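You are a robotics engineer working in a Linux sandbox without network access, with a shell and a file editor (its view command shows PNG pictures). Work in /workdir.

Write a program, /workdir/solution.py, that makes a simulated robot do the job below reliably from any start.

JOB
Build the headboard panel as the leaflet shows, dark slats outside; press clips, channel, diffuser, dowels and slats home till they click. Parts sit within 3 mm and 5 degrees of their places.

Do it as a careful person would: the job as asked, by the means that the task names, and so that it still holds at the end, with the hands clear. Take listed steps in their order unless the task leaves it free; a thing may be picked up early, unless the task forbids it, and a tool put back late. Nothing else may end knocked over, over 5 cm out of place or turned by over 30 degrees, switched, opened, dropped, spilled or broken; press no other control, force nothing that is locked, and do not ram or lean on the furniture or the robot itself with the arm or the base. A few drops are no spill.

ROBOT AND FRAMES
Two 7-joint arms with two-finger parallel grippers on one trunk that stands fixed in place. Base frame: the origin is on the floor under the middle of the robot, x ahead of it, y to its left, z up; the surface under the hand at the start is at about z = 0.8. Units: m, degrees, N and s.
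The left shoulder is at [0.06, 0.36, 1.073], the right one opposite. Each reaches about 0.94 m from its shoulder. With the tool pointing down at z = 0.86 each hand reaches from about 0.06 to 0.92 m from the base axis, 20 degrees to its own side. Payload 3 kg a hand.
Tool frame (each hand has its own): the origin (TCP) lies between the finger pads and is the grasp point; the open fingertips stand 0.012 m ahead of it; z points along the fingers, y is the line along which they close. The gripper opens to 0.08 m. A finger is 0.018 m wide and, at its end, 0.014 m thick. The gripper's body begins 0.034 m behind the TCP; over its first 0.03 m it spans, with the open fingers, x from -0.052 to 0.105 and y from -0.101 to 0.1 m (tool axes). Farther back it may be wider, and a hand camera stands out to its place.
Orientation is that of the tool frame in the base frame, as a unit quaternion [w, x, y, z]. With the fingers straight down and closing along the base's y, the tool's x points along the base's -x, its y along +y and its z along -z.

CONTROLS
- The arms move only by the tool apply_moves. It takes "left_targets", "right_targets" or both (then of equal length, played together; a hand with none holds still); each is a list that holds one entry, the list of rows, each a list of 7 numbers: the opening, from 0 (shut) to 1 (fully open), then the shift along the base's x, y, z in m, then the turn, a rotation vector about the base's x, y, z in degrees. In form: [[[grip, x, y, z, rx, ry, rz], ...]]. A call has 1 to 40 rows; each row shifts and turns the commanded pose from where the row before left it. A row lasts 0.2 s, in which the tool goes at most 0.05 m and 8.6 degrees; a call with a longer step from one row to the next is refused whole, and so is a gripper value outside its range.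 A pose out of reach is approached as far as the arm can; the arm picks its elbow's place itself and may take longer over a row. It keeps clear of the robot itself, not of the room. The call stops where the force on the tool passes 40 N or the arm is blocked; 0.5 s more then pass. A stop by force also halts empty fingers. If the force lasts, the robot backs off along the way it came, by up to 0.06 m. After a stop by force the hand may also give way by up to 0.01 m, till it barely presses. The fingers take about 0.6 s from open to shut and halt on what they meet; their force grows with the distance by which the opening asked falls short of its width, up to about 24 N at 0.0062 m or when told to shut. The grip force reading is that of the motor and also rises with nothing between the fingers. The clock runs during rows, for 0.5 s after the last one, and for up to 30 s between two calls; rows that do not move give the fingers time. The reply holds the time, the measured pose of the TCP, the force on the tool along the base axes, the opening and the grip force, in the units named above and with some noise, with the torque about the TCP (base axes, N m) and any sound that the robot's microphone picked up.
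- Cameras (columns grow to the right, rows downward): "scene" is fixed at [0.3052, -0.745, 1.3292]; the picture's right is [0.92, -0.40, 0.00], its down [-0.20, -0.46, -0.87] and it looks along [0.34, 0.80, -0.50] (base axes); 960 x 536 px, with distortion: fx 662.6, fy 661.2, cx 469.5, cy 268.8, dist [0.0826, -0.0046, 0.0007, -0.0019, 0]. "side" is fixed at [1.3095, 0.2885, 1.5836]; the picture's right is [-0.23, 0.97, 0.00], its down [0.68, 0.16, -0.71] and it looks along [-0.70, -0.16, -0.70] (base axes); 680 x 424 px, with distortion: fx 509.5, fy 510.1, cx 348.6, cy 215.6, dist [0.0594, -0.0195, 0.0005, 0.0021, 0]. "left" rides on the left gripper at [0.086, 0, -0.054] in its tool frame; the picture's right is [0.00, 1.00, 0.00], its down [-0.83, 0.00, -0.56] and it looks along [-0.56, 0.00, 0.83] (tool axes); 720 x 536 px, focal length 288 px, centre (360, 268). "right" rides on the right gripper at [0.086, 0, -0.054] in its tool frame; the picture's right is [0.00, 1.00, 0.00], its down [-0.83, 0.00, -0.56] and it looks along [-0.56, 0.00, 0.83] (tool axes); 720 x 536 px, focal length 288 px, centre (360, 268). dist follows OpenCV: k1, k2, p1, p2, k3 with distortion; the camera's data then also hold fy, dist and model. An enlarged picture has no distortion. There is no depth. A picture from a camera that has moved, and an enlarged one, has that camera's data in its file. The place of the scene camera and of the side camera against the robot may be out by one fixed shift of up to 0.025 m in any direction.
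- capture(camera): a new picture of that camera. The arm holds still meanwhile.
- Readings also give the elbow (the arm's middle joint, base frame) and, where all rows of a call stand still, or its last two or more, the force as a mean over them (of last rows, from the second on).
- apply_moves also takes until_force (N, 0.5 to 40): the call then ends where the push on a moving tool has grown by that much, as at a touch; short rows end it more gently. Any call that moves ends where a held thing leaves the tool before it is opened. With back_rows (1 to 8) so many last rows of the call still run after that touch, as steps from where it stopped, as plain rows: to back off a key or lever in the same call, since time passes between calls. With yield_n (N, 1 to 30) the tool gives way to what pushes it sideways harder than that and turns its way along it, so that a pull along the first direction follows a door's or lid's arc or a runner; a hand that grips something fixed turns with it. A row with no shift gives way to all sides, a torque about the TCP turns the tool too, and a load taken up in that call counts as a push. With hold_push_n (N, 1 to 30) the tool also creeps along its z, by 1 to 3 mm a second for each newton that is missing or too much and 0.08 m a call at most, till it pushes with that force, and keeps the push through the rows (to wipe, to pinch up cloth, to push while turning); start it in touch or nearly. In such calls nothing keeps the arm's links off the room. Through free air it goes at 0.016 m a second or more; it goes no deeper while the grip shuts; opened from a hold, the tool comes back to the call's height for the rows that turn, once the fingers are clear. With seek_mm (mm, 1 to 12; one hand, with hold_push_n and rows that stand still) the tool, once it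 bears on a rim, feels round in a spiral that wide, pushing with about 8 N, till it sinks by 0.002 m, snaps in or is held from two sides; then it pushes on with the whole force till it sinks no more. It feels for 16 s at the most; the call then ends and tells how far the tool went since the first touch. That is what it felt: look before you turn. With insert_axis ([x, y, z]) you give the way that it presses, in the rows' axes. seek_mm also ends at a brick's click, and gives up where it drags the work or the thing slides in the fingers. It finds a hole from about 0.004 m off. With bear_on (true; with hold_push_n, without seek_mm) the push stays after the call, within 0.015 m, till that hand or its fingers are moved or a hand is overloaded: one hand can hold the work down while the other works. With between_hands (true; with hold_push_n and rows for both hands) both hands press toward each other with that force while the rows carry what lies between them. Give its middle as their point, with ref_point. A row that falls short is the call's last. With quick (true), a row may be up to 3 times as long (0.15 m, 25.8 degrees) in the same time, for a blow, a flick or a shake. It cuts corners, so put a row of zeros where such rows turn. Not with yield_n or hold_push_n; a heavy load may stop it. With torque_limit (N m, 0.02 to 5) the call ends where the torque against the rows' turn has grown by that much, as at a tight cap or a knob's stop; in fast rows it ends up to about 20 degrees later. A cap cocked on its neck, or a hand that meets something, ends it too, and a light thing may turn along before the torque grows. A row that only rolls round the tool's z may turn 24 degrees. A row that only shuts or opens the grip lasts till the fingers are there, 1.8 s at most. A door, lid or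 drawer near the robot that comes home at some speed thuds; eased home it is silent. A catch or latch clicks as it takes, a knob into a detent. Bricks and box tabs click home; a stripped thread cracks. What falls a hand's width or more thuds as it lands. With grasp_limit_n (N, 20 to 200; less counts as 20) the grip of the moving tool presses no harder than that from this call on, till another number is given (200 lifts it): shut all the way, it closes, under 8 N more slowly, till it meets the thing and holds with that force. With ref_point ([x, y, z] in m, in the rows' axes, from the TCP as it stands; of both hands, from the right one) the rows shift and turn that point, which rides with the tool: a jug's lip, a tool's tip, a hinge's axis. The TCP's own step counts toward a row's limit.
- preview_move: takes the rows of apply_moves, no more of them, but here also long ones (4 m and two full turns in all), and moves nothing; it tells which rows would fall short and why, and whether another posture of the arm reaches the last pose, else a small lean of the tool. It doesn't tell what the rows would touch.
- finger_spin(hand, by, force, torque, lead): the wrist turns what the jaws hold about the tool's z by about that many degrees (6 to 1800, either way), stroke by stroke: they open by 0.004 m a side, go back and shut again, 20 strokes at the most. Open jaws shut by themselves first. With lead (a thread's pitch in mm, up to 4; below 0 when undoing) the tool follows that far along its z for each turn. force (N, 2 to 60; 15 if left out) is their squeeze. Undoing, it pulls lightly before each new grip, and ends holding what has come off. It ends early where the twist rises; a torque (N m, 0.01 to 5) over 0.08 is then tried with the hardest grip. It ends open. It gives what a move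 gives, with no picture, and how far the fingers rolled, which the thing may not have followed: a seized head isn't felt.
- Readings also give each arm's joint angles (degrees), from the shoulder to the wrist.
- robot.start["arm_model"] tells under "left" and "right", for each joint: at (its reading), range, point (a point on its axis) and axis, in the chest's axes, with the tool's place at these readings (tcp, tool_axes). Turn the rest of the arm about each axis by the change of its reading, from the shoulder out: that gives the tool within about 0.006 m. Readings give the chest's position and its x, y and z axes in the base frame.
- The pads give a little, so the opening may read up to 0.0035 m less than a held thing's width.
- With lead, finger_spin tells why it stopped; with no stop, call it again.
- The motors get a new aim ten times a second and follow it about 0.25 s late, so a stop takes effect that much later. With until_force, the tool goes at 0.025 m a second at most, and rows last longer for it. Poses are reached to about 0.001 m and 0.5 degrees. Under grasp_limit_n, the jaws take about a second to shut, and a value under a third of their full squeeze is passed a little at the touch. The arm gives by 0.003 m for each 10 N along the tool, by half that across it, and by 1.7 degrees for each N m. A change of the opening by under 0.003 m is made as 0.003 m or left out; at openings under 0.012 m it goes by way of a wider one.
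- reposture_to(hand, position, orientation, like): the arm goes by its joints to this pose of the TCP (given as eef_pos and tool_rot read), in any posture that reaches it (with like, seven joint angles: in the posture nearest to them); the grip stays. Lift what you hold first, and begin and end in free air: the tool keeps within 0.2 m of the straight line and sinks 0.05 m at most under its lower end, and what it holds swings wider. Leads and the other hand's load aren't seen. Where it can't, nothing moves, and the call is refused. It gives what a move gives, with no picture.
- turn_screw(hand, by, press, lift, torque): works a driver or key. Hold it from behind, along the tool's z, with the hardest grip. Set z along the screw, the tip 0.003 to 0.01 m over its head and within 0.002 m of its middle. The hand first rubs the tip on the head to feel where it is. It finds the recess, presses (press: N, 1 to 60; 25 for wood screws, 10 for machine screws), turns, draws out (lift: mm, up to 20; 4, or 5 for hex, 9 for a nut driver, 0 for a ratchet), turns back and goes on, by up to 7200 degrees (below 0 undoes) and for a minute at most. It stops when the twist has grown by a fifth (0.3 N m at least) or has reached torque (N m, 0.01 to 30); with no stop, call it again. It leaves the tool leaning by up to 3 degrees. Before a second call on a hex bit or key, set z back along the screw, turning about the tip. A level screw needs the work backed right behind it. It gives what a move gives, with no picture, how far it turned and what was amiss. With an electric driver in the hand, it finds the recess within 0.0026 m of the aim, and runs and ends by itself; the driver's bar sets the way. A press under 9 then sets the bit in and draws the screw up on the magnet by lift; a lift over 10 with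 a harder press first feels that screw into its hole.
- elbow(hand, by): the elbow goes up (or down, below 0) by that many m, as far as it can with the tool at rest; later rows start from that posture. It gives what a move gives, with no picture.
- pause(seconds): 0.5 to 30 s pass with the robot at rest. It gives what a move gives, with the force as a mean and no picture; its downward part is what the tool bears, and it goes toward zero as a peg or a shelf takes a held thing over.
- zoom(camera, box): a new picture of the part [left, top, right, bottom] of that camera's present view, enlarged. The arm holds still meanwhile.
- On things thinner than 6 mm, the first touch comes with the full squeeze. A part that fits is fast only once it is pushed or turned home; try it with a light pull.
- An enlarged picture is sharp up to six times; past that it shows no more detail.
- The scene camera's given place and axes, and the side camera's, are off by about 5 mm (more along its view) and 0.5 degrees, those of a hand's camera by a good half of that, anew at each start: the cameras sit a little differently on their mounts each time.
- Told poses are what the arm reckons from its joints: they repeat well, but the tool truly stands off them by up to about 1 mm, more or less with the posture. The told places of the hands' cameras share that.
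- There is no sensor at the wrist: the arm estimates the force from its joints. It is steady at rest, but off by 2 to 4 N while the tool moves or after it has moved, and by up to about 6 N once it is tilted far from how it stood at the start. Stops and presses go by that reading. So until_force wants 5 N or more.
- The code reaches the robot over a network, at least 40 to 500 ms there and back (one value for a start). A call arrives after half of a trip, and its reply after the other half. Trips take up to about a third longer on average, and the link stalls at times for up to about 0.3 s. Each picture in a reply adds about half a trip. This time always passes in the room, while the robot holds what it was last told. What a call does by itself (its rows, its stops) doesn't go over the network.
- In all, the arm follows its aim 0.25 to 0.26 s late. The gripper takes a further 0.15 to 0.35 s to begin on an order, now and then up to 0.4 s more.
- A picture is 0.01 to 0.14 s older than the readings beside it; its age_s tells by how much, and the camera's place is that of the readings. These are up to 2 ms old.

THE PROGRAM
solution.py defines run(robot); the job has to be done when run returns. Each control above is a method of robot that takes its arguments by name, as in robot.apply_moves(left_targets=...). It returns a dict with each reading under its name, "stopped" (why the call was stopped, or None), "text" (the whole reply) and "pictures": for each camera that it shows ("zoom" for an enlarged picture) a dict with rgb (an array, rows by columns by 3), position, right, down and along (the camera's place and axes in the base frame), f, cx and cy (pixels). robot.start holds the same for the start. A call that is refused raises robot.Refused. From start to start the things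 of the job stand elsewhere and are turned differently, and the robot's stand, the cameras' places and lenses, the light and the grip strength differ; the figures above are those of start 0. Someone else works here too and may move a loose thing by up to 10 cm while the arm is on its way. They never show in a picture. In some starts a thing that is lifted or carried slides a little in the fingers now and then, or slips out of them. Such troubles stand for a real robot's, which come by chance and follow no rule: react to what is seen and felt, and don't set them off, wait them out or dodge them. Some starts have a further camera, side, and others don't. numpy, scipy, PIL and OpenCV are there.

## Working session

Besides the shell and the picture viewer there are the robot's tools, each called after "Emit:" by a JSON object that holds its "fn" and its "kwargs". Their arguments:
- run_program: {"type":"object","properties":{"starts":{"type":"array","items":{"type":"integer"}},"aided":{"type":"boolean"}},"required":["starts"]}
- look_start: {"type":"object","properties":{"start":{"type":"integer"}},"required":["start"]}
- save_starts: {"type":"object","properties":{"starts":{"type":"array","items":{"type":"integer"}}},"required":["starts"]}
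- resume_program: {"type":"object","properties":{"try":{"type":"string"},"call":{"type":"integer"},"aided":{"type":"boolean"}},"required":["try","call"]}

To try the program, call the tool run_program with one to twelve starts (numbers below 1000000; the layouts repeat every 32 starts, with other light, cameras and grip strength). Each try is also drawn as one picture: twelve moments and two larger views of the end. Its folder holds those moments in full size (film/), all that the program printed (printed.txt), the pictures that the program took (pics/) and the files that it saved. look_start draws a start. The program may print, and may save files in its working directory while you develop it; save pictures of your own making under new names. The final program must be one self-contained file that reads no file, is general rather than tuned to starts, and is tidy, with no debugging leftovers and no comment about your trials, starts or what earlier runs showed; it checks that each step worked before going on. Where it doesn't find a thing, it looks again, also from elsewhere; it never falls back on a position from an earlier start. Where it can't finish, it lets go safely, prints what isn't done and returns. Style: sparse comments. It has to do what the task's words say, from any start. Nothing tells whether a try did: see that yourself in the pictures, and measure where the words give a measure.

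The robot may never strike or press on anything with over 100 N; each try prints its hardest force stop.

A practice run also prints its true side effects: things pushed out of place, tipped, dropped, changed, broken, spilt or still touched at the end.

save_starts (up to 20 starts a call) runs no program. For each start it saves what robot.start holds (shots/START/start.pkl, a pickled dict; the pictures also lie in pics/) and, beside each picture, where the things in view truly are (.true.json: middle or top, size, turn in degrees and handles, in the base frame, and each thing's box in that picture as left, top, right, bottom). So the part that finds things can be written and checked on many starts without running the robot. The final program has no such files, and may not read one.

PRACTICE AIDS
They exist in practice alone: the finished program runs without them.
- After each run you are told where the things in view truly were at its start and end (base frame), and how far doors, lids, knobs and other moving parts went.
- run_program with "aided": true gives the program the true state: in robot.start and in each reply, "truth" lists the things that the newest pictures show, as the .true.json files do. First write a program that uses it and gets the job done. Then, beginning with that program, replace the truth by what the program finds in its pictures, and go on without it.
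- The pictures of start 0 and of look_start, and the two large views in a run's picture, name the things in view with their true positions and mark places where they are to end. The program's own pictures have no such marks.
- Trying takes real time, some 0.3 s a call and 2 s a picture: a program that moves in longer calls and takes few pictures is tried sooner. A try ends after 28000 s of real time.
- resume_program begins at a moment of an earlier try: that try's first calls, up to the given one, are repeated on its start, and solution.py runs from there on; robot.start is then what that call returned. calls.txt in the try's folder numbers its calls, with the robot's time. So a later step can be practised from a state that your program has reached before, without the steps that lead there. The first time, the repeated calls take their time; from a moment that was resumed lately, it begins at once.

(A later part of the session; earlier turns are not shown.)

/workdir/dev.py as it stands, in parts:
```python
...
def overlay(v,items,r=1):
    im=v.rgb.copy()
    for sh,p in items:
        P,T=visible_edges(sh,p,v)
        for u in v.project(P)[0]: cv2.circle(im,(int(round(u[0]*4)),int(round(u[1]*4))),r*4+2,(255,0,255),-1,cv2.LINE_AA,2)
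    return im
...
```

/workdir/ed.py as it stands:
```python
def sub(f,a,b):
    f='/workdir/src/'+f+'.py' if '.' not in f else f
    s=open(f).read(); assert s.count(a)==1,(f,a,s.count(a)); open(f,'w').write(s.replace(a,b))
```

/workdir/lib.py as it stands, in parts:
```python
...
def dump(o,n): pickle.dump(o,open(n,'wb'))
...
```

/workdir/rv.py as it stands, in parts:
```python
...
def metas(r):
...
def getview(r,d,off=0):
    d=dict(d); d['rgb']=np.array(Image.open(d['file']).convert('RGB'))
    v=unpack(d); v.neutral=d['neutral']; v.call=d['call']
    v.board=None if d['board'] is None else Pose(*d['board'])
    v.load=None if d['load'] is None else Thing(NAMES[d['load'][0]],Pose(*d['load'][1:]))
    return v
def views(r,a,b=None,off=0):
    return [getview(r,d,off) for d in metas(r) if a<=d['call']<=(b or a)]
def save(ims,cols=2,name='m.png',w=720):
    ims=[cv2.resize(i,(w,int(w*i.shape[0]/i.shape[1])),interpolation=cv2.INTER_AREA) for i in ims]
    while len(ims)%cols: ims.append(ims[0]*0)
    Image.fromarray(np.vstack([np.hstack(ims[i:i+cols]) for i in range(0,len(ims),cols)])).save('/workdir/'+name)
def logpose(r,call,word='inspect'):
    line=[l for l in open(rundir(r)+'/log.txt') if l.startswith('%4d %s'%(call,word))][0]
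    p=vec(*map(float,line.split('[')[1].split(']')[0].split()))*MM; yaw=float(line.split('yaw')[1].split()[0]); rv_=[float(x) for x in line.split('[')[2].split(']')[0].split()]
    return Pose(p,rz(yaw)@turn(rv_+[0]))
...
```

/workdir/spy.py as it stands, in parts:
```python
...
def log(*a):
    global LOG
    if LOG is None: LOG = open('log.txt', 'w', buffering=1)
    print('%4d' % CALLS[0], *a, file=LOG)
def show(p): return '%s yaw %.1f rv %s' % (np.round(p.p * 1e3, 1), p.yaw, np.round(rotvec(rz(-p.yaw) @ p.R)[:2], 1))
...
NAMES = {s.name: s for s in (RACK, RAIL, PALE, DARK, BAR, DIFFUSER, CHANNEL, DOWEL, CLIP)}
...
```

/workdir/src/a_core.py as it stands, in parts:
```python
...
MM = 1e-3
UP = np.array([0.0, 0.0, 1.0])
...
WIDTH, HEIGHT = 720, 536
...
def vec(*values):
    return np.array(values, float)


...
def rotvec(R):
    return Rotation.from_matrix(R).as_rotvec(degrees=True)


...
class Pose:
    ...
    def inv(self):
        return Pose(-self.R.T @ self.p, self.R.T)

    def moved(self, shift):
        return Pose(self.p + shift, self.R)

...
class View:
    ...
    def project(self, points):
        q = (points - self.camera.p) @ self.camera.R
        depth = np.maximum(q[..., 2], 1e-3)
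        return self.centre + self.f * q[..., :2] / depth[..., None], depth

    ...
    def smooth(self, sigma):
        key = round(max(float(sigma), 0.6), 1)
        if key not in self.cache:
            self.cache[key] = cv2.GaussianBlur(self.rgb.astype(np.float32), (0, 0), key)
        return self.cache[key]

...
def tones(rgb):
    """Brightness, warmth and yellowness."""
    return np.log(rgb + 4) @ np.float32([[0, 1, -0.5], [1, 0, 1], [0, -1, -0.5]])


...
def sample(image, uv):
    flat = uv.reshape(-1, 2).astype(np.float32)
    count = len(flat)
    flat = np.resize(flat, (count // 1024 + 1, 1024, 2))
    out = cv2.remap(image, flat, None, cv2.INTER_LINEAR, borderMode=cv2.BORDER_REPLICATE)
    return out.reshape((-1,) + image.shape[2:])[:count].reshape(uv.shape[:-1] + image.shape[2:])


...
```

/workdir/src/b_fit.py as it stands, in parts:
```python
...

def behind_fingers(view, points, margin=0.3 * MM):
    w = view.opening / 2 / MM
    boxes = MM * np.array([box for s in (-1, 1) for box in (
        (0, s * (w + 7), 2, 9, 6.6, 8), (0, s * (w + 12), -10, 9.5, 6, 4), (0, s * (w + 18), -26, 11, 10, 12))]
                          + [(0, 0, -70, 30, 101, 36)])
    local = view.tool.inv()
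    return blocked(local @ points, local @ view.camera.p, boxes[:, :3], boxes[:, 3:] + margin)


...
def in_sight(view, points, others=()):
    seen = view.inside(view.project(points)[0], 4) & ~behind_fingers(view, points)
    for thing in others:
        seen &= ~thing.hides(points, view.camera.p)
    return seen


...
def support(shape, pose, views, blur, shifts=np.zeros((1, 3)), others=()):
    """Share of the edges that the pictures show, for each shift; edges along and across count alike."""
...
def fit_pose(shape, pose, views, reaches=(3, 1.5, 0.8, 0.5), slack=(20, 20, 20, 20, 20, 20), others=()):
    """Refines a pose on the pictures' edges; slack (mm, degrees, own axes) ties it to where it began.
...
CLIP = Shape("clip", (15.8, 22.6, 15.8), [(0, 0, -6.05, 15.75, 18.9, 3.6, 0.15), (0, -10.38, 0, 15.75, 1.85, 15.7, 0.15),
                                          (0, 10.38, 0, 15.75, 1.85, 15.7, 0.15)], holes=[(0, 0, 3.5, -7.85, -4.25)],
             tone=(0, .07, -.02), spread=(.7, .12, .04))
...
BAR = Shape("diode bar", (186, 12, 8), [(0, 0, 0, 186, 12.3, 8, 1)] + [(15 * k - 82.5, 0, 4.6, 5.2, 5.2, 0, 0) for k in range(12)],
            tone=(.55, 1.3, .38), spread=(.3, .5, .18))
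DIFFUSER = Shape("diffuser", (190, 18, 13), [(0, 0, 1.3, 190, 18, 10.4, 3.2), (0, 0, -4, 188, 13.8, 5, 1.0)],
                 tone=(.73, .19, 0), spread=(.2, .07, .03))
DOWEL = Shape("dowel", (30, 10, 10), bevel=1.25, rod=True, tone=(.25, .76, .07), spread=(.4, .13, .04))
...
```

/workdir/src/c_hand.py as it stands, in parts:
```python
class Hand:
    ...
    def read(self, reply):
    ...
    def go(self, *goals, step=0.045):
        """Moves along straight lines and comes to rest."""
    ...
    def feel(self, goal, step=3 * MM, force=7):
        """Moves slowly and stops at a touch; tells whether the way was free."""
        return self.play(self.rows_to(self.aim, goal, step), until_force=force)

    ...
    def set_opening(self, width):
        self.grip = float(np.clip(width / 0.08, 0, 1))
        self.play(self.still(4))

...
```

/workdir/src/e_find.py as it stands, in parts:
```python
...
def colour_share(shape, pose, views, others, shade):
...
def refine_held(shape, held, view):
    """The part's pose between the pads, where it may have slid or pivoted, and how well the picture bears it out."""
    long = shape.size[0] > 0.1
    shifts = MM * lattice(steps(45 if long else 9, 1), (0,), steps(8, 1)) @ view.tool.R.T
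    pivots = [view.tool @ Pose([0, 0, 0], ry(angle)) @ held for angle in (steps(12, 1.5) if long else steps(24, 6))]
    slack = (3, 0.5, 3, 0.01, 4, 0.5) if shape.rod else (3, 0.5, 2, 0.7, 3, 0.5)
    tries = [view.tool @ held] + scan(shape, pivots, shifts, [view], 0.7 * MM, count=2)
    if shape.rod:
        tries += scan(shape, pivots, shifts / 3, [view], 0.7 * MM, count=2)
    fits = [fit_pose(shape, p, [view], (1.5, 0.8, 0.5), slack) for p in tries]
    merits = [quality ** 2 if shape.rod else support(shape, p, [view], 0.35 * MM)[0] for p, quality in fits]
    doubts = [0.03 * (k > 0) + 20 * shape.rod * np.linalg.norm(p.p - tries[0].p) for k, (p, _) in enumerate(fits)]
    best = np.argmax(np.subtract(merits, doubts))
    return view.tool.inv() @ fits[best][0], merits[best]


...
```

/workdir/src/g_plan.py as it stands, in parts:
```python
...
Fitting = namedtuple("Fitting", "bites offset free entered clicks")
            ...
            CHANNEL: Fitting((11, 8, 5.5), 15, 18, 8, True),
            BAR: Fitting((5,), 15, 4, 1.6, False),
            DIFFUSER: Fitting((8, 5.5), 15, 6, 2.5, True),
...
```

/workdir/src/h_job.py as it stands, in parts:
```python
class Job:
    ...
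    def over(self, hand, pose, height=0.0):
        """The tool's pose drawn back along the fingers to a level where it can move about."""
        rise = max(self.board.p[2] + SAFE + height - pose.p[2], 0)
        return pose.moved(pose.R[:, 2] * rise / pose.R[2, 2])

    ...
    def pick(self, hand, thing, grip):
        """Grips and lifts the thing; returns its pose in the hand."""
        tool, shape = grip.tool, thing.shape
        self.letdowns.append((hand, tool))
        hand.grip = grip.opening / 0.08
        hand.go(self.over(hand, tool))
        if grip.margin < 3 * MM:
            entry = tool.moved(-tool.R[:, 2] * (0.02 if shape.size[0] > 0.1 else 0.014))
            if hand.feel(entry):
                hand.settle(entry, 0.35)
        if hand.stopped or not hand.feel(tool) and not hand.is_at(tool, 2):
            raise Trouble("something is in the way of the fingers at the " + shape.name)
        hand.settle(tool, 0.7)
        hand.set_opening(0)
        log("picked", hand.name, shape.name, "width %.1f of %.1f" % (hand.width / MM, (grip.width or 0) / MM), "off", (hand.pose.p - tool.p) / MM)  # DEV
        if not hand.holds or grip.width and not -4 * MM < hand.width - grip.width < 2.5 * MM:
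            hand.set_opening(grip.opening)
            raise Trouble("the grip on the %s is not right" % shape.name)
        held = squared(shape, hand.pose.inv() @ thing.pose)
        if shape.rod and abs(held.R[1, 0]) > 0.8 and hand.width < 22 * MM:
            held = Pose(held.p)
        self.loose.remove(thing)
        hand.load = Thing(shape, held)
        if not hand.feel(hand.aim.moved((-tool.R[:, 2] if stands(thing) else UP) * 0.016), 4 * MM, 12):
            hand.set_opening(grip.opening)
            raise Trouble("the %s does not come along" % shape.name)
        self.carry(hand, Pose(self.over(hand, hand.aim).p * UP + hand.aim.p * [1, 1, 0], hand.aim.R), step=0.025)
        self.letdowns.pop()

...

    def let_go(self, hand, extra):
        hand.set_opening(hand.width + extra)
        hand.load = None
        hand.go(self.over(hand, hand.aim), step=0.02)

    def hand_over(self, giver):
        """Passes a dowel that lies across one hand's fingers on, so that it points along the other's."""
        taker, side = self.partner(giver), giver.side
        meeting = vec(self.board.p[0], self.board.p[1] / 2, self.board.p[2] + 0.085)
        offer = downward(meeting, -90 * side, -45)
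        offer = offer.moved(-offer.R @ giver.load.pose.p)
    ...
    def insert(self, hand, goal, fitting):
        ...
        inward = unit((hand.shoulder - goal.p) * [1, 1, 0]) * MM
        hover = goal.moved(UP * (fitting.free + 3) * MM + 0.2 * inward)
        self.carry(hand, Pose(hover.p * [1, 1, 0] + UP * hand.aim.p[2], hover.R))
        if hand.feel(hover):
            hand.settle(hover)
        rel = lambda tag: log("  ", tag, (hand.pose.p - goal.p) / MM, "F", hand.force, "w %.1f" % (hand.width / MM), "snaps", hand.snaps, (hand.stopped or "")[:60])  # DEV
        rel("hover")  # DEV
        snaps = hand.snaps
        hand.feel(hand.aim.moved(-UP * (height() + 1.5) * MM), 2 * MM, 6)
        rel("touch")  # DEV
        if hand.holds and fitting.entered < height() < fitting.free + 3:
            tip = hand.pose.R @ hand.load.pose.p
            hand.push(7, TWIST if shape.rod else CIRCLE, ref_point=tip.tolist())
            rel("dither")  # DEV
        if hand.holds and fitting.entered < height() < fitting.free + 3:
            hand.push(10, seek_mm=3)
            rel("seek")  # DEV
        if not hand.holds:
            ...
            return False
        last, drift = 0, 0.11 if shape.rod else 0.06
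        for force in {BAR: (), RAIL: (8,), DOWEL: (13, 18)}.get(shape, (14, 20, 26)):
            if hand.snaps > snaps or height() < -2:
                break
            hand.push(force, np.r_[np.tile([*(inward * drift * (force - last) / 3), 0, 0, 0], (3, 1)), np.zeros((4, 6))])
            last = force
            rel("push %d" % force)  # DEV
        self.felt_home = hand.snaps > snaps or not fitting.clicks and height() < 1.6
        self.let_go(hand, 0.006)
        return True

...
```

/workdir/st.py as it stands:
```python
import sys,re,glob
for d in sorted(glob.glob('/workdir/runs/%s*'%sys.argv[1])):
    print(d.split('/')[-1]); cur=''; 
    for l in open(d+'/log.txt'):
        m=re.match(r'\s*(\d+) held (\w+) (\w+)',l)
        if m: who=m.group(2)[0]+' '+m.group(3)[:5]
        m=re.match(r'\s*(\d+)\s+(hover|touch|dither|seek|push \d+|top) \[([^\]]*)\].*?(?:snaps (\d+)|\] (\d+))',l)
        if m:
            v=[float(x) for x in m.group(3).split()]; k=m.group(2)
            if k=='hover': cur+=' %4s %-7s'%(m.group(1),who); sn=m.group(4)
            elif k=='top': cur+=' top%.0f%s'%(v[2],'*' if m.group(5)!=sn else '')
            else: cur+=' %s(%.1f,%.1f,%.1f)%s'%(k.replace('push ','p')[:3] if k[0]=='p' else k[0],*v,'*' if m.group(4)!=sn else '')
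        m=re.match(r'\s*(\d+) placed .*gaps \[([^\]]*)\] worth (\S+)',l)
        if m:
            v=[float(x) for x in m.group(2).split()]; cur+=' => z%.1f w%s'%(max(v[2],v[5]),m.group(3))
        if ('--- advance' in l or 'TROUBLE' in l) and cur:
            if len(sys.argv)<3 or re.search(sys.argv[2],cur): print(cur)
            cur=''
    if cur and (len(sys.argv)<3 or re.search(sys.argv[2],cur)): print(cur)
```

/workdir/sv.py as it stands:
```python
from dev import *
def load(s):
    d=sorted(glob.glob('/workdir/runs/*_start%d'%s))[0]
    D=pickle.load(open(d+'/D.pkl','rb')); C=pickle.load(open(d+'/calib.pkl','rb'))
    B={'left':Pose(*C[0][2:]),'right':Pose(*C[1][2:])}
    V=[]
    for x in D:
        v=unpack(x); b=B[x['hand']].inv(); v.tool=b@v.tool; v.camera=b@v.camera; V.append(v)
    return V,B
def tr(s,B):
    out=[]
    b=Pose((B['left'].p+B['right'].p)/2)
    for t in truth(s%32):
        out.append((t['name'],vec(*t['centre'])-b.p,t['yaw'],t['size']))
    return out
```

```bash
cd /workdir && cat > t.py <<'E'
from rv import *
import re
# tones of each inspected thing in the two close views, all runs
rows={}
for r in sorted(glob.glob('runs/0[12][0-9]_start*')):
    if not os.path.exists(r+'/views.pkl') or int(r[5:8])<17: continue
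    try: M=metas(r)
    except Exception as e: continue
    for l in open(r+'/log.txt'):
        m=re.match(r'\s*(\d+) inspect (\w+) ([a-z ]+) \[',l)
        if not m: continue
        call=int(m[1]); sh=NAMES[m[3]]
        try:
            ds=[d for d in M if call-2<=d['call']<=call and d['hand']==m[2]]
            V=[getview(r,d) for d in ds]
            st=sorted(glob.glob(r+'/state_*.pkl'))[0]; B=Pose(*pickle.load(open(st,'rb'))['board'])
            pose=B@logpose(r,call)
        except Exception as e: continue
        if not V: continue
        if support(sh,pose,V,.4*MM)[0]<.7: continue
        top = {DOWEL: 0, CLIP: -6 * MM}.get(sh, sh.size[2] / 2)
        pts = pose @ np.array([[x * sh.size[0], y * sh.size[1], top] for x in np.linspace(-.42, .42, 12) for y in (-.25, .25)])
        for k,v in enumerate(V):
            s=in_sight(v,pts)
            if s.sum()<5: continue
            rgb=sample(v.smooth(.7),v.project(pts[s])[0])
            t=np.median(tones(rgb)-v.neutral,0)
            rows.setdefault(sh.name,[]).append((r[5:],call,k,t,np.median(rgb,0),v.neutral))
pickle.dump(rows,open('/tmp/tones.pkl','wb'))
for n,R in rows.items():
    T=np.array([x[3] for x in R]); sh=NAMES[n]
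    print(n,len(T),'model',sh.tone,sh.spread,'| med',np.median(T,0),'min',T.min(0),'max',T.max(0))
for x in rows['diffuser']: print(*x)
E
python3 t.py
```

```text
rail 132 model [-0.17  0.82  0.02] [0.3  0.13 0.04] | med [0.14 0.8  0.02] min [-0.39  0.75  0.  ] max [0.42 0.97 0.06]
clip 92 model [ 0.    0.07 -0.02] [0.7  0.12 0.04] | med [ 0.45  0.14 -0.02] min [-0.3  -0.08 -0.05] max [0.98 0.29 0.01]
channel 44 model [ 0.1   0.   -0.03] [0.6  0.2  0.04] | med [ 0.56  0.09 -0.02] min [-0.13  0.01 -0.03] max [0.87 0.3  0.01]
diode bar 182 model [0.55 1.3  0.38] [0.3  0.5  0.18] | med [0.64 0.96 0.28] min [0.03 0.67 0.18] max [0.91 1.27 0.35]
diffuser 24 model [0.73 0.19 0.  ] [0.2  0.07 0.03] | med [0.87 0.14 0.01] min [ 0.6  -0.1  -0.02] max [1.06 0.26 0.03]
dowel 245 model [0.25 0.76 0.07] [0.4  0.13 0.04] | med [0.27 0.76 0.07] min [-0.54  0.6   0.05] max [0.68 0.96 0.09]
pale slat 28 model [0.35 0.79 0.1 ] [0.3  0.13 0.04] | med [0.35 0.74 0.1 ] min [0.08 0.65 0.08] max [0.74 0.89 0.12]
dark slat 28 model [-0.55  0.55 -0.07] [0.3  0.16 0.05] | med [-0.54  0.47 -0.06] min [-0.95  0.38 -0.07] max [-0.01  0.58 -0.04]
019_start12 279 0 [0.9  0.1  0.01] [254.29 243.08 233.33] [ 4.61 -0.02 -0.01]
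019_start12 279 1 [0.88 0.2  0.02] [254.61 238.36 210.6 ] [ 4.61 -0.02 -0.01]
020_start64 353 0 [0.88 0.14 0.  ] [234.55 220.94 200.1 ] [4.54 0.02 0.01]
020_start64 353 1 [0.71 0.21 0.01] [202.63 185.22 161.36] [4.54 0.02 0.01]
020_start66 254 0 [0.86 0.14 0.01] [231.49 224.89 207.21] [ 4.57 -0.03  0.02]
020_start66 254 1 [0.85 0.21 0.01] [236.25 222.57 194.9 ] [ 4.57 -0.03  0.02]
020_start71 280 0 [0.95 0.15 0.  ] [253.05 251.59 230.35] [ 4.59 -0.06  0.03]
020_start71 280 1 [0.91 0.21 0.01] [250.51 242.22 210.17] [ 4.59 -0.06  0.03]
020_start74 240 0 [1.02 0.08 0.01] [254.   249.23 230.9 ] [4.51 0.01 0.02]
020_start74 240 1 [0.9  0.19 0.01] [235.21 220.38 191.85] [4.51 0.01 0.02]
021_start70 259 0 [ 0.71 -0.1  -0.02] [254.72 254.66 254.45] [4.85 0.1  0.02]
021_start70 259 1 [ 0.71 -0.08 -0.01] [254.8  254.76 251.28] [4.85 0.1  0.02]
021_start70 296 0 [ 0.64 -0.09 -0.02] [254.7  254.62 254.5 ] [4.91 0.09 0.02]
021_start70 296 1 [0.64 0.01 0.03] [254.63 254.59 230.94] [4.91 0.09 0.02]
021_start70 467 0 [ 0.6  -0.09 -0.02] [254.72 254.71 254.4 ] [4.95 0.09 0.02]
021_start70 467 1 [ 0.6  -0.09 -0.02] [254.82 254.67 254.59] [4.95 0.09 0.02]
021_start72 328 0 [0.91 0.14 0.01] [253.29 233.42 204.99] [4.56 0.07 0.02]
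021_start72 328 1 [0.76 0.22 0.01] [222.97 199.33 165.2 ] [4.56 0.07 0.02]
021_start77 253 0 [0.94 0.11 0.01] [222.13 211.77 194.51] [4.44 0.02 0.01]
021_start77 253 1 [0.77 0.26 0.01] [200.57 178.7  152.28] [4.44 0.02 0.01]
021_start78 227 0 [1.06 0.13 0.  ] [244.69 241.62 228.23] [ 4.44 -0.06  0.02]
021_start78 227 1 [0.9  0.21 0.01] [214.36 205.42 183.33] [ 4.44 -0.06  0.02]
021_start79 243 0 [0.96 0.15 0.01] [243.55 231.02 213.19] [ 4.5  -0.02  0.01]
021_start79 243 1 [0.84 0.21 0.01] [221.06 204.21 182.79] [ 4.5  -0.02  0.01]
```

```bash
cd /workdir
cat > tcol.py <<'E'
from rv import *
import re
if not os.path.exists('/tmp/insp.pkl'):
    out=[]
    for r in sorted(glob.glob('runs/0[12][0-9]_start*')):
        if not os.path.exists(r+'/views.pkl') or int(r[5:8])<17: continue
        try: M=metas(r)
        except Exception as e: continue
        for l in open(r+'/log.txt'):
            m=re.match(r'\s*(\d+) inspect (\w+) ([a-z ]+) \[',l)
            if not m: continue
            call=int(m[1]); sh=NAMES[m[3]]
            try:
                ds=[d for d in M if call-2<=d['call']<=call and d['hand']==m[2]]
                V=[getview(r,d) for d in ds]
                st=sorted(glob.glob(r+'/state_*.pkl'))[0]; B=Pose(*pickle.load(open(st,'rb'))['board'])
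                pose=B@logpose(r,call)
            except Exception as e: continue
            if V and support(sh,pose,V,.4*MM)[0]>.7: out.append((r,call,sh.name,pose.p,pose.R,ds))
    pickle.dump(out,open('/tmp/insp.pkl','wb'))
rows={}
for r,call,n,p,R,ds in pickle.load(open('/tmp/insp.pkl','rb')):
    V=[getview(r,d) for d in ds]; sh=NAMES[n]
    rows.setdefault(n,[]).append((round(colour_share(sh,Pose(p,R),V,[],.3),2),round(colour_share(sh,Pose(p,R),V[1:],[],.3),2),r[5:],call))
for n,R in rows.items(): print(n,[(float(a),float(b),c,d) for a,b,c,d in sorted(R,key=lambda x:min(x[:2]))[:3]])
E
python3 tcol.py
python3 - <<'E'
from ed import sub
sub('a_core','''        """How well the colours at these pixels suit the part, from 0 to 1; it may be darker by the shade."""
        gaps = tones(sample(self.smooth(0.7), uv)) - self.neutral - shape.tone
        gaps[..., 0] -= np.clip(gaps[..., 0], -shade, 0)
''','''        """How well the colours at these pixels suit the part, from 0 to 1, allowing for shade and burnt-out channels."""
        rgb = sample(self.smooth(0.7), uv)
        gaps = np.log(rgb + 4) - np.float32(self.neutral + shape.tone) @ np.linalg.inv(TONES)
        gaps = np.where(rgb > 247, gaps.max(-1, keepdims=True), gaps) @ TONES
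        gaps[..., 0] -= np.clip(gaps[..., 0], -shade, min(shade, 0.2))
''')
sub('a_core','''def tones(rgb):
    """Brightness, warmth and yellowness."""
    return np.log(rgb + 4) @ np.float32([[0, 1, -0.5], [1, 0, 1], [0, -1, -0.5]])


''','')
sub('a_core','''WIDTH, HEIGHT = 720, 536
''','''WIDTH, HEIGHT = 720, 536
# From the logarithms of red, green and blue to brightness, warmth and yellowness.
TONES = np.float32([[0, 1, -0.5], [1, 0, 1], [0, -1, -0.5]])
''')
sub('e_find','''    found = np.concatenate([tones(sample(v.smooth(0.7), v.project(points[in_sight(v, points)])[0])) for v in views])
''','''    rgb = np.concatenate([sample(v.smooth(0.7), v.project(points[in_sight(v, points)])[0]) for v in views])
    found = np.log(rgb + 4) @ TONES
''')
E
echo; python3 tcol.py; nproc
```

```text
2Traceback (most recent call last):
  File "/workdir/tcol.py", line 24, in <module>
    rows.setdefault(n,[]).append((round(colour_share(sh,Pose(p,R),V,[],.3),2),round(colour_share(sh,Pose(p,R),V[1:],[],.3),2),r[5:],call))
                                                                                    ~~~~~~~~~~~~^^^^^^^^^^^^^^^^^^^^^^^^^^
  File "/workdir/solution.py", line 738, in colour_share
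    found = np.concatenate([view.likeness(shape, view.project(points[in_sight(view, points, others)])[0], shade)
                            for view in views])
ValueError: need at least one array to concatenate
Traceback (most recent call last):
  File "/workdir/tcol.py", line 24, in <module>
    rows.setdefault(n,[]).append((round(colour_share(sh,Pose(p,R),V,[],.3),2),round(colour_share(sh,Pose(p,R),V[1:],[],.3),2),r[5:],call))
                                                                                    ~~~~~~~~~~~~^^^^^^^^^^^^^^^^^^^^^^^^^^
  File "/workdir/solution.py", line 738, in colour_share
    found = np.concatenate([view.likeness(shape, view.project(points[in_sight(view, points, others)])[0], shade)
ValueError: need at least one array to concatenate
```

```bash
cd /workdir && sed -i 's/V\[1:\]/V[-1:]/' tcol.py && python3 tcol.py; time python3 tf.py 32 33 34 35 36 37 38 39 40 41 42 43 44 45 46 47
```

```text
rail [(0.7200000286102295, 0.6499999761581421, '021_start77', 119), (0.800000011920929, 0.6800000071525574, '019_start3', 125), (0.7799999713897705, 0.6800000071525574, '021_start96', 165)]
clip [(0.6299999952316284, 0.5400000214576721, '021_start77', 150), (0.75, 0.6000000238418579, '021_start77', 180), (0.7099999785423279, 0.6200000047683716, '017_start1', 165)]
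channel [(0.75, 0.5799999833106995, '020_start71', 227), (0.7300000190734863, 0.6000000238418579, '017_start11', 296), (0.7699999809265137, 0.6200000047683716, '019_start7', 187)]
diode bar [(0.5799999833106995, 0.4699999988079071, '017_start2', 273), (0.5699999928474426, 0.4699999988079071, '017_start2', 288), (0.6499999761581421, 0.49000000953674316, '017_start2', 395)]
diffuser [(0.8199999928474426, 0.8299999833106995, '021_start77', 253), (0.8999999761581421, 0.8500000238418579, '020_start74', 240), (0.9200000166893005, 0.8899999856948853, '019_start12', 279)]
dowel [(0.6499999761581421, 0.46000000834465027, '021_start72', 679), (0.6299999952316284, 0.5299999713897705, '021_start72', 722), (0.7200000286102295, 0.5400000214576721, '021_start78', 697)]
pale slat [(0.800000011920929, 0.9399999976158142, '021_start78', 791), (0.800000011920929, 0.949999988079071, '021_start79', 709), (0.8100000023841858, 0.9399999976158142, '020_start66', 1329)]
dark slat [(0.699999988079071, 0.7300000190734863, '021_start78', 820), (0.7599999904632568, 0.9100000262260437, '021_start78', 841), (0.8399999737739563, 0.7599999904632568, '021_start79', 797)]
32 rack 0.96 rail 0.86 pale 0.91 dark 0.87 diod 0.81 diff 0.85 dowe 0.74 chan 0.84 clip 0.75  31s
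33 rack 0.95 rail 0.86 pale 0.86 dark 0.86 diod 0.81 diff 0.77 dowe 0.73 chan 0.76 clip 0.76 ERR diffuser 7 ERR dowel 4  31s
34 rack 0.93 rail 0.88 pale 0.87 dark 0.90 diod 0.83 diff 0.87 dowe 0.71(N7) chan 0.82 clip 0.78 ERR dowel 100  22s
35 rack 0.94 rail 0.87 pale 0.87 dark 0.88 diod 0.82 diff 0.86 dowe 0.72 chan 0.83 clip 0.70 ERR clip 12  46s
36 rack 0.96 rail 0.88 pale 0.94 dark 0.89 diod 0.82 diff 0.82 dowe 0.77 chan 0.80 clip 0.73 ERR diffuser 7  21s
37 rack 0.96 rail 0.88 pale 0.93 dark 0.89 diod 0.85 diff 0.86 dowe 0.76(N7) chan 0.82 clip 0.63 ERR clip 7 ERR dowel 240  44s
38 rack 0.96 rail 0.89 pale 0.87 dark 0.88 diod 0.84 diff 0.87 dowe 0.72 chan 0.83 clip 0.73 ERR dowel 4  18s
39 rack 0.96 rail 0.88 pale 0.93 dark 0.88 diod 0.84 diff 0.86 dowe 0.73 chan 0.81 clip 0.76  19s
40 rack 0.96 rail 0.87 pale 0.94 dark 0.89 diod 0.82 diff 0.86 dowe 0.74 chan 0.82 clip 0.76 ERR dowel 4  18s
41 rack 0.96 rail 0.87 pale 0.93 dark 0.88 diod 0.83 diff 0.86 dowe 0.71 chan 0.82 clip 0.78  26s
42 rack 0.96 rail 0.88 pale 0.87 dark 0.87 diod 0.81 diff 0.82 dowe 0.72 chan 0.82 clip 0.75  18s
43 rack 0.96 rail 0.87 pale 0.89 dark 0.88 diod 0.82 diff 0.76 dowe 0.76 chan 0.81 clip 0.73 ERR diffuser 6  18s
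44 rack 0.96 rail 0.89 pale 0.92 dark 0.88 diod 0.83 diff 0.87 dowe 0.76 chan 0.80 clip 0.74  18s
45 rack 0.96 rail 0.88 pale 0.86 dark 0.88 diod 0.84 diff 0.88 dowe 0.75 chan 0.83 clip 0.79  11s
46 rack 0.95 rail 0.87 pale 0.93 dark 0.87 diod 0.82 diff 0.80 dowe 0.76 chan 0.82 clip 0.76  36s
47 rack 0.96 rail 0.90 pale 0.90 dark 0.87 diod 0.84 diff 0.87 dowe 0.77 chan 0.82 clip 0.79  12s
real	6m30.757s
user	6m36.470s
sys	0m3.430s
```

```bash
cd /workdir && cat > t.py <<'E'
from sv import *
for s in (33,36,43,46,35):
    V,B=load(s); T=tr(s,B)
    for n,p,R in pickle.load(open('/tmp/all%d.pkl'%s,'rb')):
        if n=='diffuser': print(s,show(Pose(p,R)),[(np.round(t[1]*1e3,1),t[2],t[3]) for t in T if 'diffuser' in t[0]])
E
python3 t.py; awk '$1>=222 && $1<=250' runs/021_start78/log.txt | cut -c1-200
```

```text
33 [  33.5 -287.9   -5.7] yaw 1.1 rv [1.1 2.6] [(array([  34.9, -289.2,  -12.4]), -90.0, [0.018, 0.19, 0.013])]
36 [  32.2 -287.5   -6.4] yaw 0.2 rv [-1.2  0.7] [(array([  35.1, -288.9,  -12.3]), -90.0, [0.018, 0.19, 0.013])]
43 [  34.8 -287.7   -6.7] yaw 1.3 rv [-0.3  2.8] [(array([  34.6, -289. ,  -12.6]), -90.0, [0.018, 0.19, 0.013])]
46 [  35.5 -287.1  -11.5] yaw 1.5 rv [0. 0.] [(array([  35.3, -289.4,  -12.3]), -90.0, [0.018, 0.19, 0.013])]
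35 [  35.1 -288.8  -11.5] yaw 0.0 rv [-0.  0.] [(array([  35.1, -289.4,  -12.8]), -90.0, [0.018, 0.19, 0.013])]
 222 board right [-0.3 -0.1 -0.1] yaw 0.02 q 0.60
 222 placed diode bar gaps [ 0.6  0.1  0.2  0.6  0.2 -0.1] worth 0.82 felt True
 222 --- advance diffuser 1 cpu 35
 227 inspect right diffuser [  35.9 -288.   -11.1] yaw -0.0 rv [0. 0.] moved 0.6 worth 0.94 last 0.91
 227 plan right diffuser direct score 12.0 margin 5.0 opening 28.0 [  20.9 -288.    -0.2] yaw -0.0 rv [0. 0.]
 231 picked right diffuser width 17.4 of 18.0 off [0.5 0.3 0.2]
 235 held right diffuser [-14.5  -0.   11.1] -> [-14.    0.9  19.7] turn [ 0.1  7.2 -0.6] worth 0.81
 235 board right [0.2 0.1 0.2] yaw -0.01 q 0.66
 243    hover [-0.6 -0.9  8.9] F [ 1.3 -1.7 -0.8] w 17.4 snaps 3 
 244    touch [-0.1 -0.4  0.5] F [ 1.7 -2.5  3.5] w 17.4 snaps 3 
 245    push 14 [-0.   0.2 -6.1] F [ 1.  -1.4 14.9] w 17.4 snaps 3 
 250 board right [-0.1 -0.   0.2] yaw 0.01 q 0.62
 250 placed diffuser gaps [-0.2  0.1  0.1 -0.2 -0.5  1.4] worth 0.88 felt False
```

```bash
cd /workdir && awk '$1>=250 && $1<=262' runs/021_start78/log.txt | cut -c1-200; cat > t.py <<'E'
from rv import *
v=views('021_start78',235)[0]
h=v.load.pose
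p,w=refine_held(DIFFUSER,h,v)
q,qq=fit_pose(DIFFUSER,v.tool@h,[v],(1.5,.8,.5),(3,.5,2,.7,3,.5))
print(show(p),w,show(v.tool.inv()@q),qq,support(DIFFUSER,q,[v],.35*MM))
save([overlay(v,[(DIFFUSER,q)]),overlay(v,[(DIFFUSER,v.tool@p)])],2,w=900)
E
python3 t.py
```

```text
 250 board right [-0.1 -0.   0.2] yaw 0.01 q 0.62
 250 placed diffuser gaps [-0.2  0.1  0.1 -0.2 -0.5  1.4] worth 0.88 felt False
 253    top [0.  0.3 0.6] [-0.9 -1.   8.2] 3 
 254    top [0.1 0.4 0.4] [-2.4 -2.4 17.2] 3 
 255    top [ 0.1  0.2 -0.5] [-2.6 -2.9 22.3] 4 
 258 board right [-0.  -0.  -0.3] yaw 0.02 q 0.61
 258 placed diffuser gaps [ 0.1  0.2 -0.   0.1 -0.7 -0.2] worth 0.88 felt True
 258 --- advance dowel 8 cpu 36
[-14.    0.9  19.7] yaw 179.4 rv [179.6  -0. ] 0.8132036395792691 [-14.9  -0.   11.1] yaw -179.8 rv [180.  -0.] 0.8864134249592376 [0.77]
```

View /workdir/m.png

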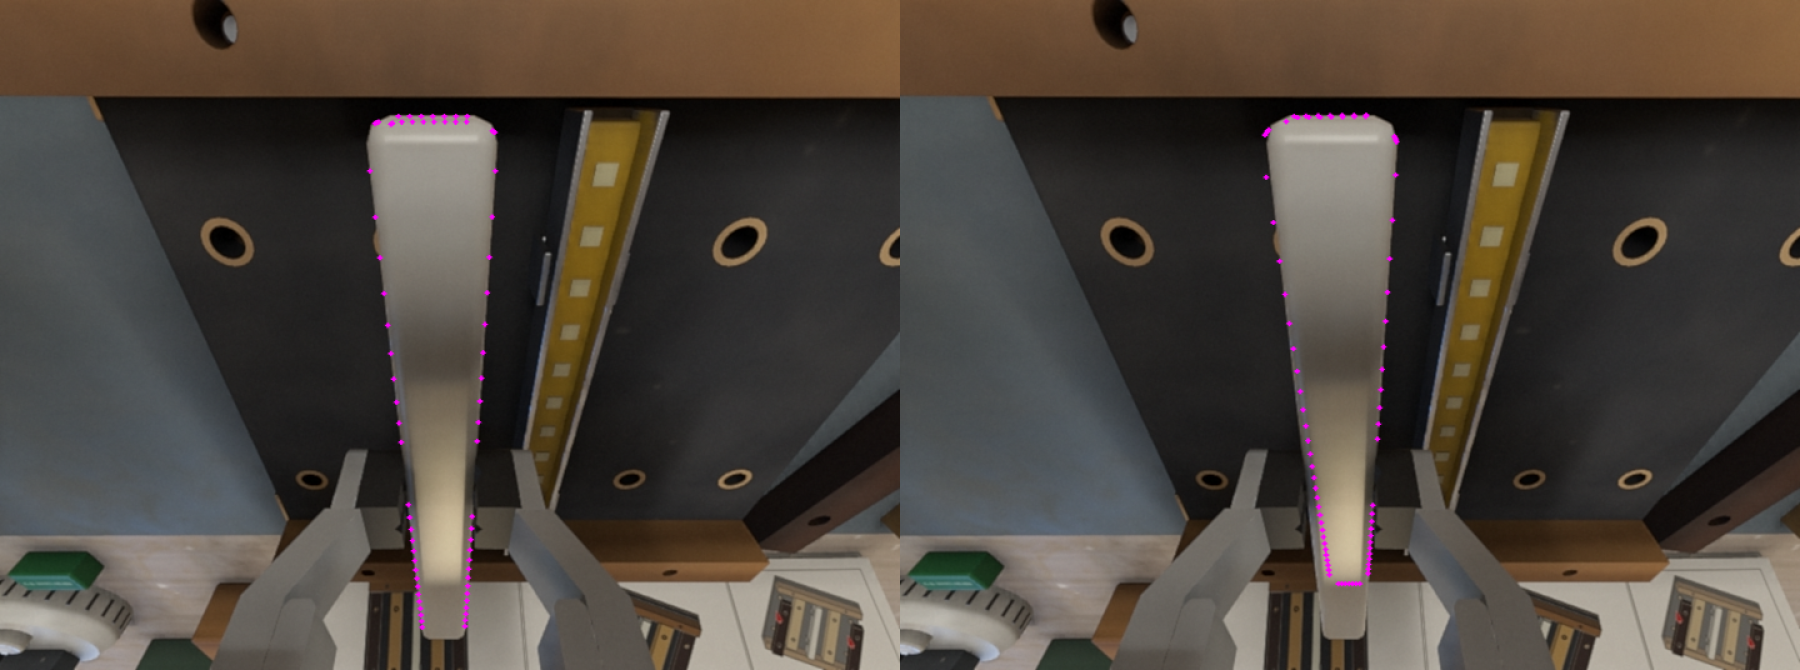

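```bash
cd /workdir && python3 - <<'E'
from ed import sub
sub('a_core' if 'def behind_fingers' in open('src/a_core.py').read() else 'b_fit','''        (0, s * (w + 7), 2, 9, 6.6, 8), (0, s * (w + 12), -10, 9.5, 6, 4), (0, s * (w + 18), -26, 11, 10, 12))]
                          + [(0, 0, -70, 30, 101, 36)])''','''        (0, s * (w + 7), 2, 9, 6.6, 8), (0, s * (w + 12), -10, 9.5, 6, 4), (0, s * (w + 18), -26, 11, 10, 12))])''')
sub('e_find','''    doubts = [0.03 * (k > 0) + 20 * shape.rod * np.linalg.norm(p.p - tries[0].p) for k, (p, _) in enumerate(fits)]
''','''    doubts = [0.03 * (k > 0) + np.linalg.norm((p.p - tries[0].p) @ view.tool.R * (20 if shape.rod else vec(1, 0, 12)))
              for k, (p, _) in enumerate(fits)]
''')
sub('h_job','''    def let_go(self, hand, extra):
        hand.set_opening(hand.width + extra)
        hand.load = None
        hand.go(self.over(hand, hand.aim), step=0.02)
''','''    def let_go(self, hand, extra):
        """Opens the fingers and draws them back; where they drag something along, they open farther."""
        hand.load, clear = None, self.over(hand, hand.aim)
        for _ in range(3):
            hand.set_opening(hand.width + extra)
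            if hand.feel(clear, 5 * MM, 6):
                break
            log("   drag", hand.force, hand.stopped)  # DEV
        hand.go(clear, step=0.02)
''')
sub('h_job','''        hand.feel(hand.aim.moved(-UP * (height() + 1.5) * MM), 2 * MM, 6)
''','''        hand.feel(hand.aim.moved(-UP * (height() + (-0.5 if shape is BAR else 1.5)) * MM), 2 * MM, 6)
''')
sub('h_job','''        self.felt_home = hand.snaps > snaps or not fitting.clicks and height() < 1.6
        self.let_go(hand, 0.006)
''','''        self.felt_home = hand.snaps > snaps or not fitting.clicks and height() < 1.6
        self.let_go(hand, 0.012 if shape is BAR else 0.006)
''')
sub('h_job','''* 0.016), 4 * MM, 12):''','''* 0.016), 4 * MM, 9):''')
sub('g_plan','''BAR: Fitting((5,), 15, 4, 1.6, False),''','''BAR: Fitting((5,), 15, 4, 1.8, False),''')
E
cat > theld.py <<'E'
from rv import *
import re
for r in sorted(glob.glob('runs/02[01]_start*')):
    M=metas(r); line=[]
    for l in open(r+'/log.txt'):
        m=re.match(r'\s*(\d+) held (\w+) ([a-z ]+) \[',l)
        if not m or m[3] in sys.argv[1:]: continue
        d=[d for d in M if d['call']==int(m[1])][-1]; v=getview(r,d); sh=v.load.shape
        p,w=refine_held(sh,v.load.pose,v); dp=(p.p-v.load.pose.p)/MM; dr=rotvec(p.R@v.load.pose.R.T)
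        if np.linalg.norm(dp)>1.5 or np.linalg.norm(dr)>1.5+3*(sh.size[0]<.1) or w<.65: line.append('%s %s %s %s %.2f'%(m[1],m[3],dp.round(1),dr.round(1),w))
    print(r,*line,sep='\n   ')
E
python3 theld.py dowel
```

```text
runs/020_start64
runs/020_start66
runs/020_start71
runs/020_start74
runs/021_start70
runs/021_start72
runs/021_start77
runs/021_start78
runs/021_start79
runs/021_start96
```

```bash
cd /workdir && awk '$1>=455 && $1<=470' runs/021_start72/log.txt | cut -c1-200; echo; awk '$1>=672 && $1<=686' runs/021_start72/log.txt | cut -c1-200;  echo; awk '$1>=680 && $1<=694' runs/021_start77/log.txt | cut -c1-200; python3 st.py 021 | tail -40
```

```text
 455    top [-0.2  0.9  3.4] [-0.1 -1.3  7.8] 5 
 456    top [0.4 1.1 3.2] [-1.3 -1.6 17.8] 5 
 457    top [-0.2  0.7 -0.5] [-1.1 -0.7 19.2] 6 
 460 board right [-0.2  0.1 -0.2] yaw -0.17 q 0.69
 460 placed dowel gaps [-1.  -0.2  0.6 -0.8  0.4  0.6] worth 0.79 felt True
 460 --- advance dowel 6 cpu 131
 466 inspect left dowel [-46.3 459.9 -22. ] yaw 41.9 rv [-0. -0.] moved 0.6 worth 0.91 last 0.88
 466 plan left dowel direct score 11.8 margin 3.5 opening 18.5 [-55.7 452.4 -13.1] yaw 41.9 rv [-0. -0.]
 468 TROUBLE something is in the way of the fingers at the dowel

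 673 board right [-0.3  0.1 -0.3] yaw -0.22 q 0.68
 673 placed dowel gaps [-0.2  0.3 -0.5 -0.1  0.2 -0.5] worth 0.77 felt True
 673 --- advance dowel 3 cpu 155
 679 inspect left dowel [-158.1   65.3  -22. ] yaw 100.6 rv [ 0. -0.] moved 0.6 worth 0.88 last 0.60
 679 plan left dowel move score 2.2 margin 4.7 opening 41.0 [-163.6   65.2   -7.6] yaw 0.6 rv [0. 0.]
 683 picked left dowel width 0.0 of 0.0 off [ 0.2 -0.4  2. ]
 684 TROUBLE the grip on the dowel is not right

 680 board right [-0.1 -0.1 -0.2] yaw 0.11 q 0.57
 680 placed dowel gaps [-0.1 -0.5 -0.6 -0.1  0.2 -0.6] worth 0.80 felt True
 680 --- advance dowel 1 cpu 75
 686 inspect left dowel [-89.3 161.  -13.3] yaw 74.8 rv [-0.  0.] moved 0.5 worth 0.91 last 0.86
 686 plan left dowel move score -0.9 margin 2.2 opening 38.2 [-86.4 162.6   1.1] yaw 4.8 rv [-0.  0.]
 691 picked left dowel width 0.0 of 0.0 off [0.8 0.3 2.5]
 692 TROUBLE the grip on the dowel is not right
  243 r diffu t(-0.1,-0.4,0.5) p14(-0.0,0.2,-6.1) => z1.4 w0.88 top1 top0 top-0* => z-0.0 w0.88
  302 r dowel t(-0.2,-0.2,6.5) p13(0.2,-0.0,4.7) p18(0.1,-0.0,1.1) => z1.3 w0.78 top1 top1 top-1* => z-0.4 w0.75
  356 r dowel t(0.1,-0.4,6.1) p13(0.7,-0.2,4.8) p18(0.4,-0.2,2.2) => z3.0 w0.81 top2 top0* => z1.1 w0.81
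  410 r dowel t(-0.3,0.1,7.2) p13(-0.5,0.2,5.2) p18(0.1,-0.0,3.2) => z4.0 w0.78 top3 top2 top-0* => z0.1 w0.80
  489 r dowel t(-0.8,-0.3,6.4) p13(-0.4,-0.3,4.5) p18(-0.0,-0.2,2.1) => z3.4 w0.80 top4 top3 top-0* => z-0.2 w0.79
  539 r dowel t(0.1,0.2,6.8) p13(0.5,0.1,5.0) p18(0.7,-0.1,3.3) => z5.2 w0.75 top4 top3 top0* => z0.7 w0.80
  606 r dowel t(-0.1,0.1,6.5) p13(0.4,0.0,4.9) p18(0.7,0.0,2.5) => z2.5 w0.73 top2 top2 top-0* => z-0.3 w0.76
  675 r dowel t(-0.4,0.0,7.1) p13(0.2,0.2,5.1) p18(0.5,0.5,2.6) => z3.3 w0.76 top2 top2 top-1* => z-0.2 w0.73
  745 r dowel t(0.6,-0.1,11.3) d(0.8,0.2,6.4) p13(0.4,-0.2,5.1) p18(0.6,-0.2,2.9) => z4.6 w0.72 top4 top3 top3 top-0* => z0.3 w0.72
  779 l pale  t(-0.1,0.1,0.3) p14(0.2,0.1,-0.8)* => z-0.6 w0.90
  806 l pale  t(0.3,-0.2,0.9) p14(0.6,-0.5,0.7) p20(0.8,-0.6,0.5) p26(0.1,-0.7,-0.7)* => z-0.5 w0.91
  829 l dark  t(-0.1,0.1,0.6) p14(-0.2,0.5,-0.6)* => z-0.1 w0.87
  856 l dark  t(0.3,-0.2,0.9) p14(-0.3,-0.1,-0.4)* => z-0.3 w0.87
021_start79
   96 r rail  t(-0.1,0.1,-0.0) p8(-0.1,0.2,-0.0) => z-0.1 w0.87
  124 r rail  t(0.5,-0.4,-0.1) p8(0.5,-0.4,-0.1) => z-0.1 w0.88
  149 r clip  t(0.0,-0.2,1.1) p14(0.2,0.1,0.9) p20(-0.2,-0.2,-0.2)* => z-0.0 w0.76
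  179 r clip  t(-0.0,0.0,1.2) p14(-0.0,0.3,0.9) p20(-0.0,-0.1,0.1)* => z-0.2 w0.77
  205 r chann t(0.3,-0.1,0.7) p14(0.5,0.1,0.1) p20(-0.0,-0.1,-0.6)* => z-0.1 w0.87
  233 r diode t(0.1,0.1,-0.1) => z0.0 w0.85
  255 r diffu t(0.0,-0.3,1.3) p14(0.4,-0.3,0.8) p20(0.2,-0.2,0.3)* => z0.3 w0.90
  304 l dowel t(-0.2,0.1,7.6) p13(-0.4,0.3,5.5) p18(0.3,0.1,3.4) => z4.6 w0.74 top4 top4 top1* => z0.1 w0.74
  352 r dowel t(-0.4,0.2,10.9) d(0.7,-0.1,4.3) p13(0.8,-0.1,4.1) p18(0.6,-0.2,-0.5)* => z0.4 w0.82
  403 r dowel t(-0.4,0.2,11.1) d(-0.3,0.1,4.5) p13(-0.3,0.4,3.4) p18(-0.4,0.3,-0.2)* => z-0.1 w0.81
  445 r dowel t(-0.2,0.1,7.4) p13(0.6,-0.0,3.8) p18(0.5,0.1,-0.9)* => z0.9 w0.77
  497 r dowel t(-0.0,-0.4,11.1) d(1.0,0.1,4.4) p13(1.2,0.5,3.7) p18(1.1,0.4,0.4) => z2.2 w0.75 top1 top1 top-0* => z-0.1 w0.75
  561 r dowel t(-0.0,-0.2,7.8) p13(-0.0,-0.4,5.0) p18(0.6,-0.3,2.6) => z4.6 w0.76 top4 top4 top1 top-0* => z-0.5 w0.73
  631 r dowel t(0.0,0.0,11.1) d(0.5,0.2,5.0) p13(0.8,0.0,4.4) p18(0.4,0.1,-1.1)* => z0.6 w0.77
  695 r dowel t(-0.2,-0.0,5.7) p13(0.1,-0.1,4.1) p18(0.3,0.1,-0.7)* => z0.2 w0.74
  724 l pale  t(-0.5,-0.2,0.6) p14(0.3,-0.6,0.5) p20(0.5,-0.5,0.2) p26(0.1,-0.0,-0.9)* => z-0.5 w0.90
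  754 l pale  t(0.0,0.2,0.8) p14(0.6,-0.4,0.2) p20(0.0,0.2,-0.7)* => z-0.4 w0.90
  784 l dark  t(0.0,-0.5,19.9) d(-0.4,-0.3,9.4) p14(-1.5,0.4,0.6)* => z0.0 w0.83
  809 l dark  t(0.4,0.1,1.0) p14(-0.0,-0.1,-0.2)* => z0.0 w0.88
021_start96
  137 r rail  t(-0.3,-0.5,-0.7) p8(-0.2,-0.5,-0.7) => z-0.3 w0.87
  180 l rail  t(-0.2,-0.2,0.2) p8(-0.2,-0.2,0.2) => z0.3 w0.87
  209 r clip  t(-0.6,0.2,1.2) p14(-0.1,0.3,0.9) p20(-0.3,0.1,-0.2)* => z-0.6 w0.79
  257 l clip  t(0.2,-0.4,1.0) p14(0.2,-0.7,0.7) p20(-0.4,-0.4,0.0)* => z-0.1 w0.75
  287 r chann t(0.3,-0.5,0.3) p14(0.5,-0.4,-0.1) p20(0.6,-0.4,-0.2) p26(0.4,-0.6,-1.3)* => z-0.1 w0.85
  311 r diode t(-0.1,0.0,0.0) => z5.0 w0.84
```

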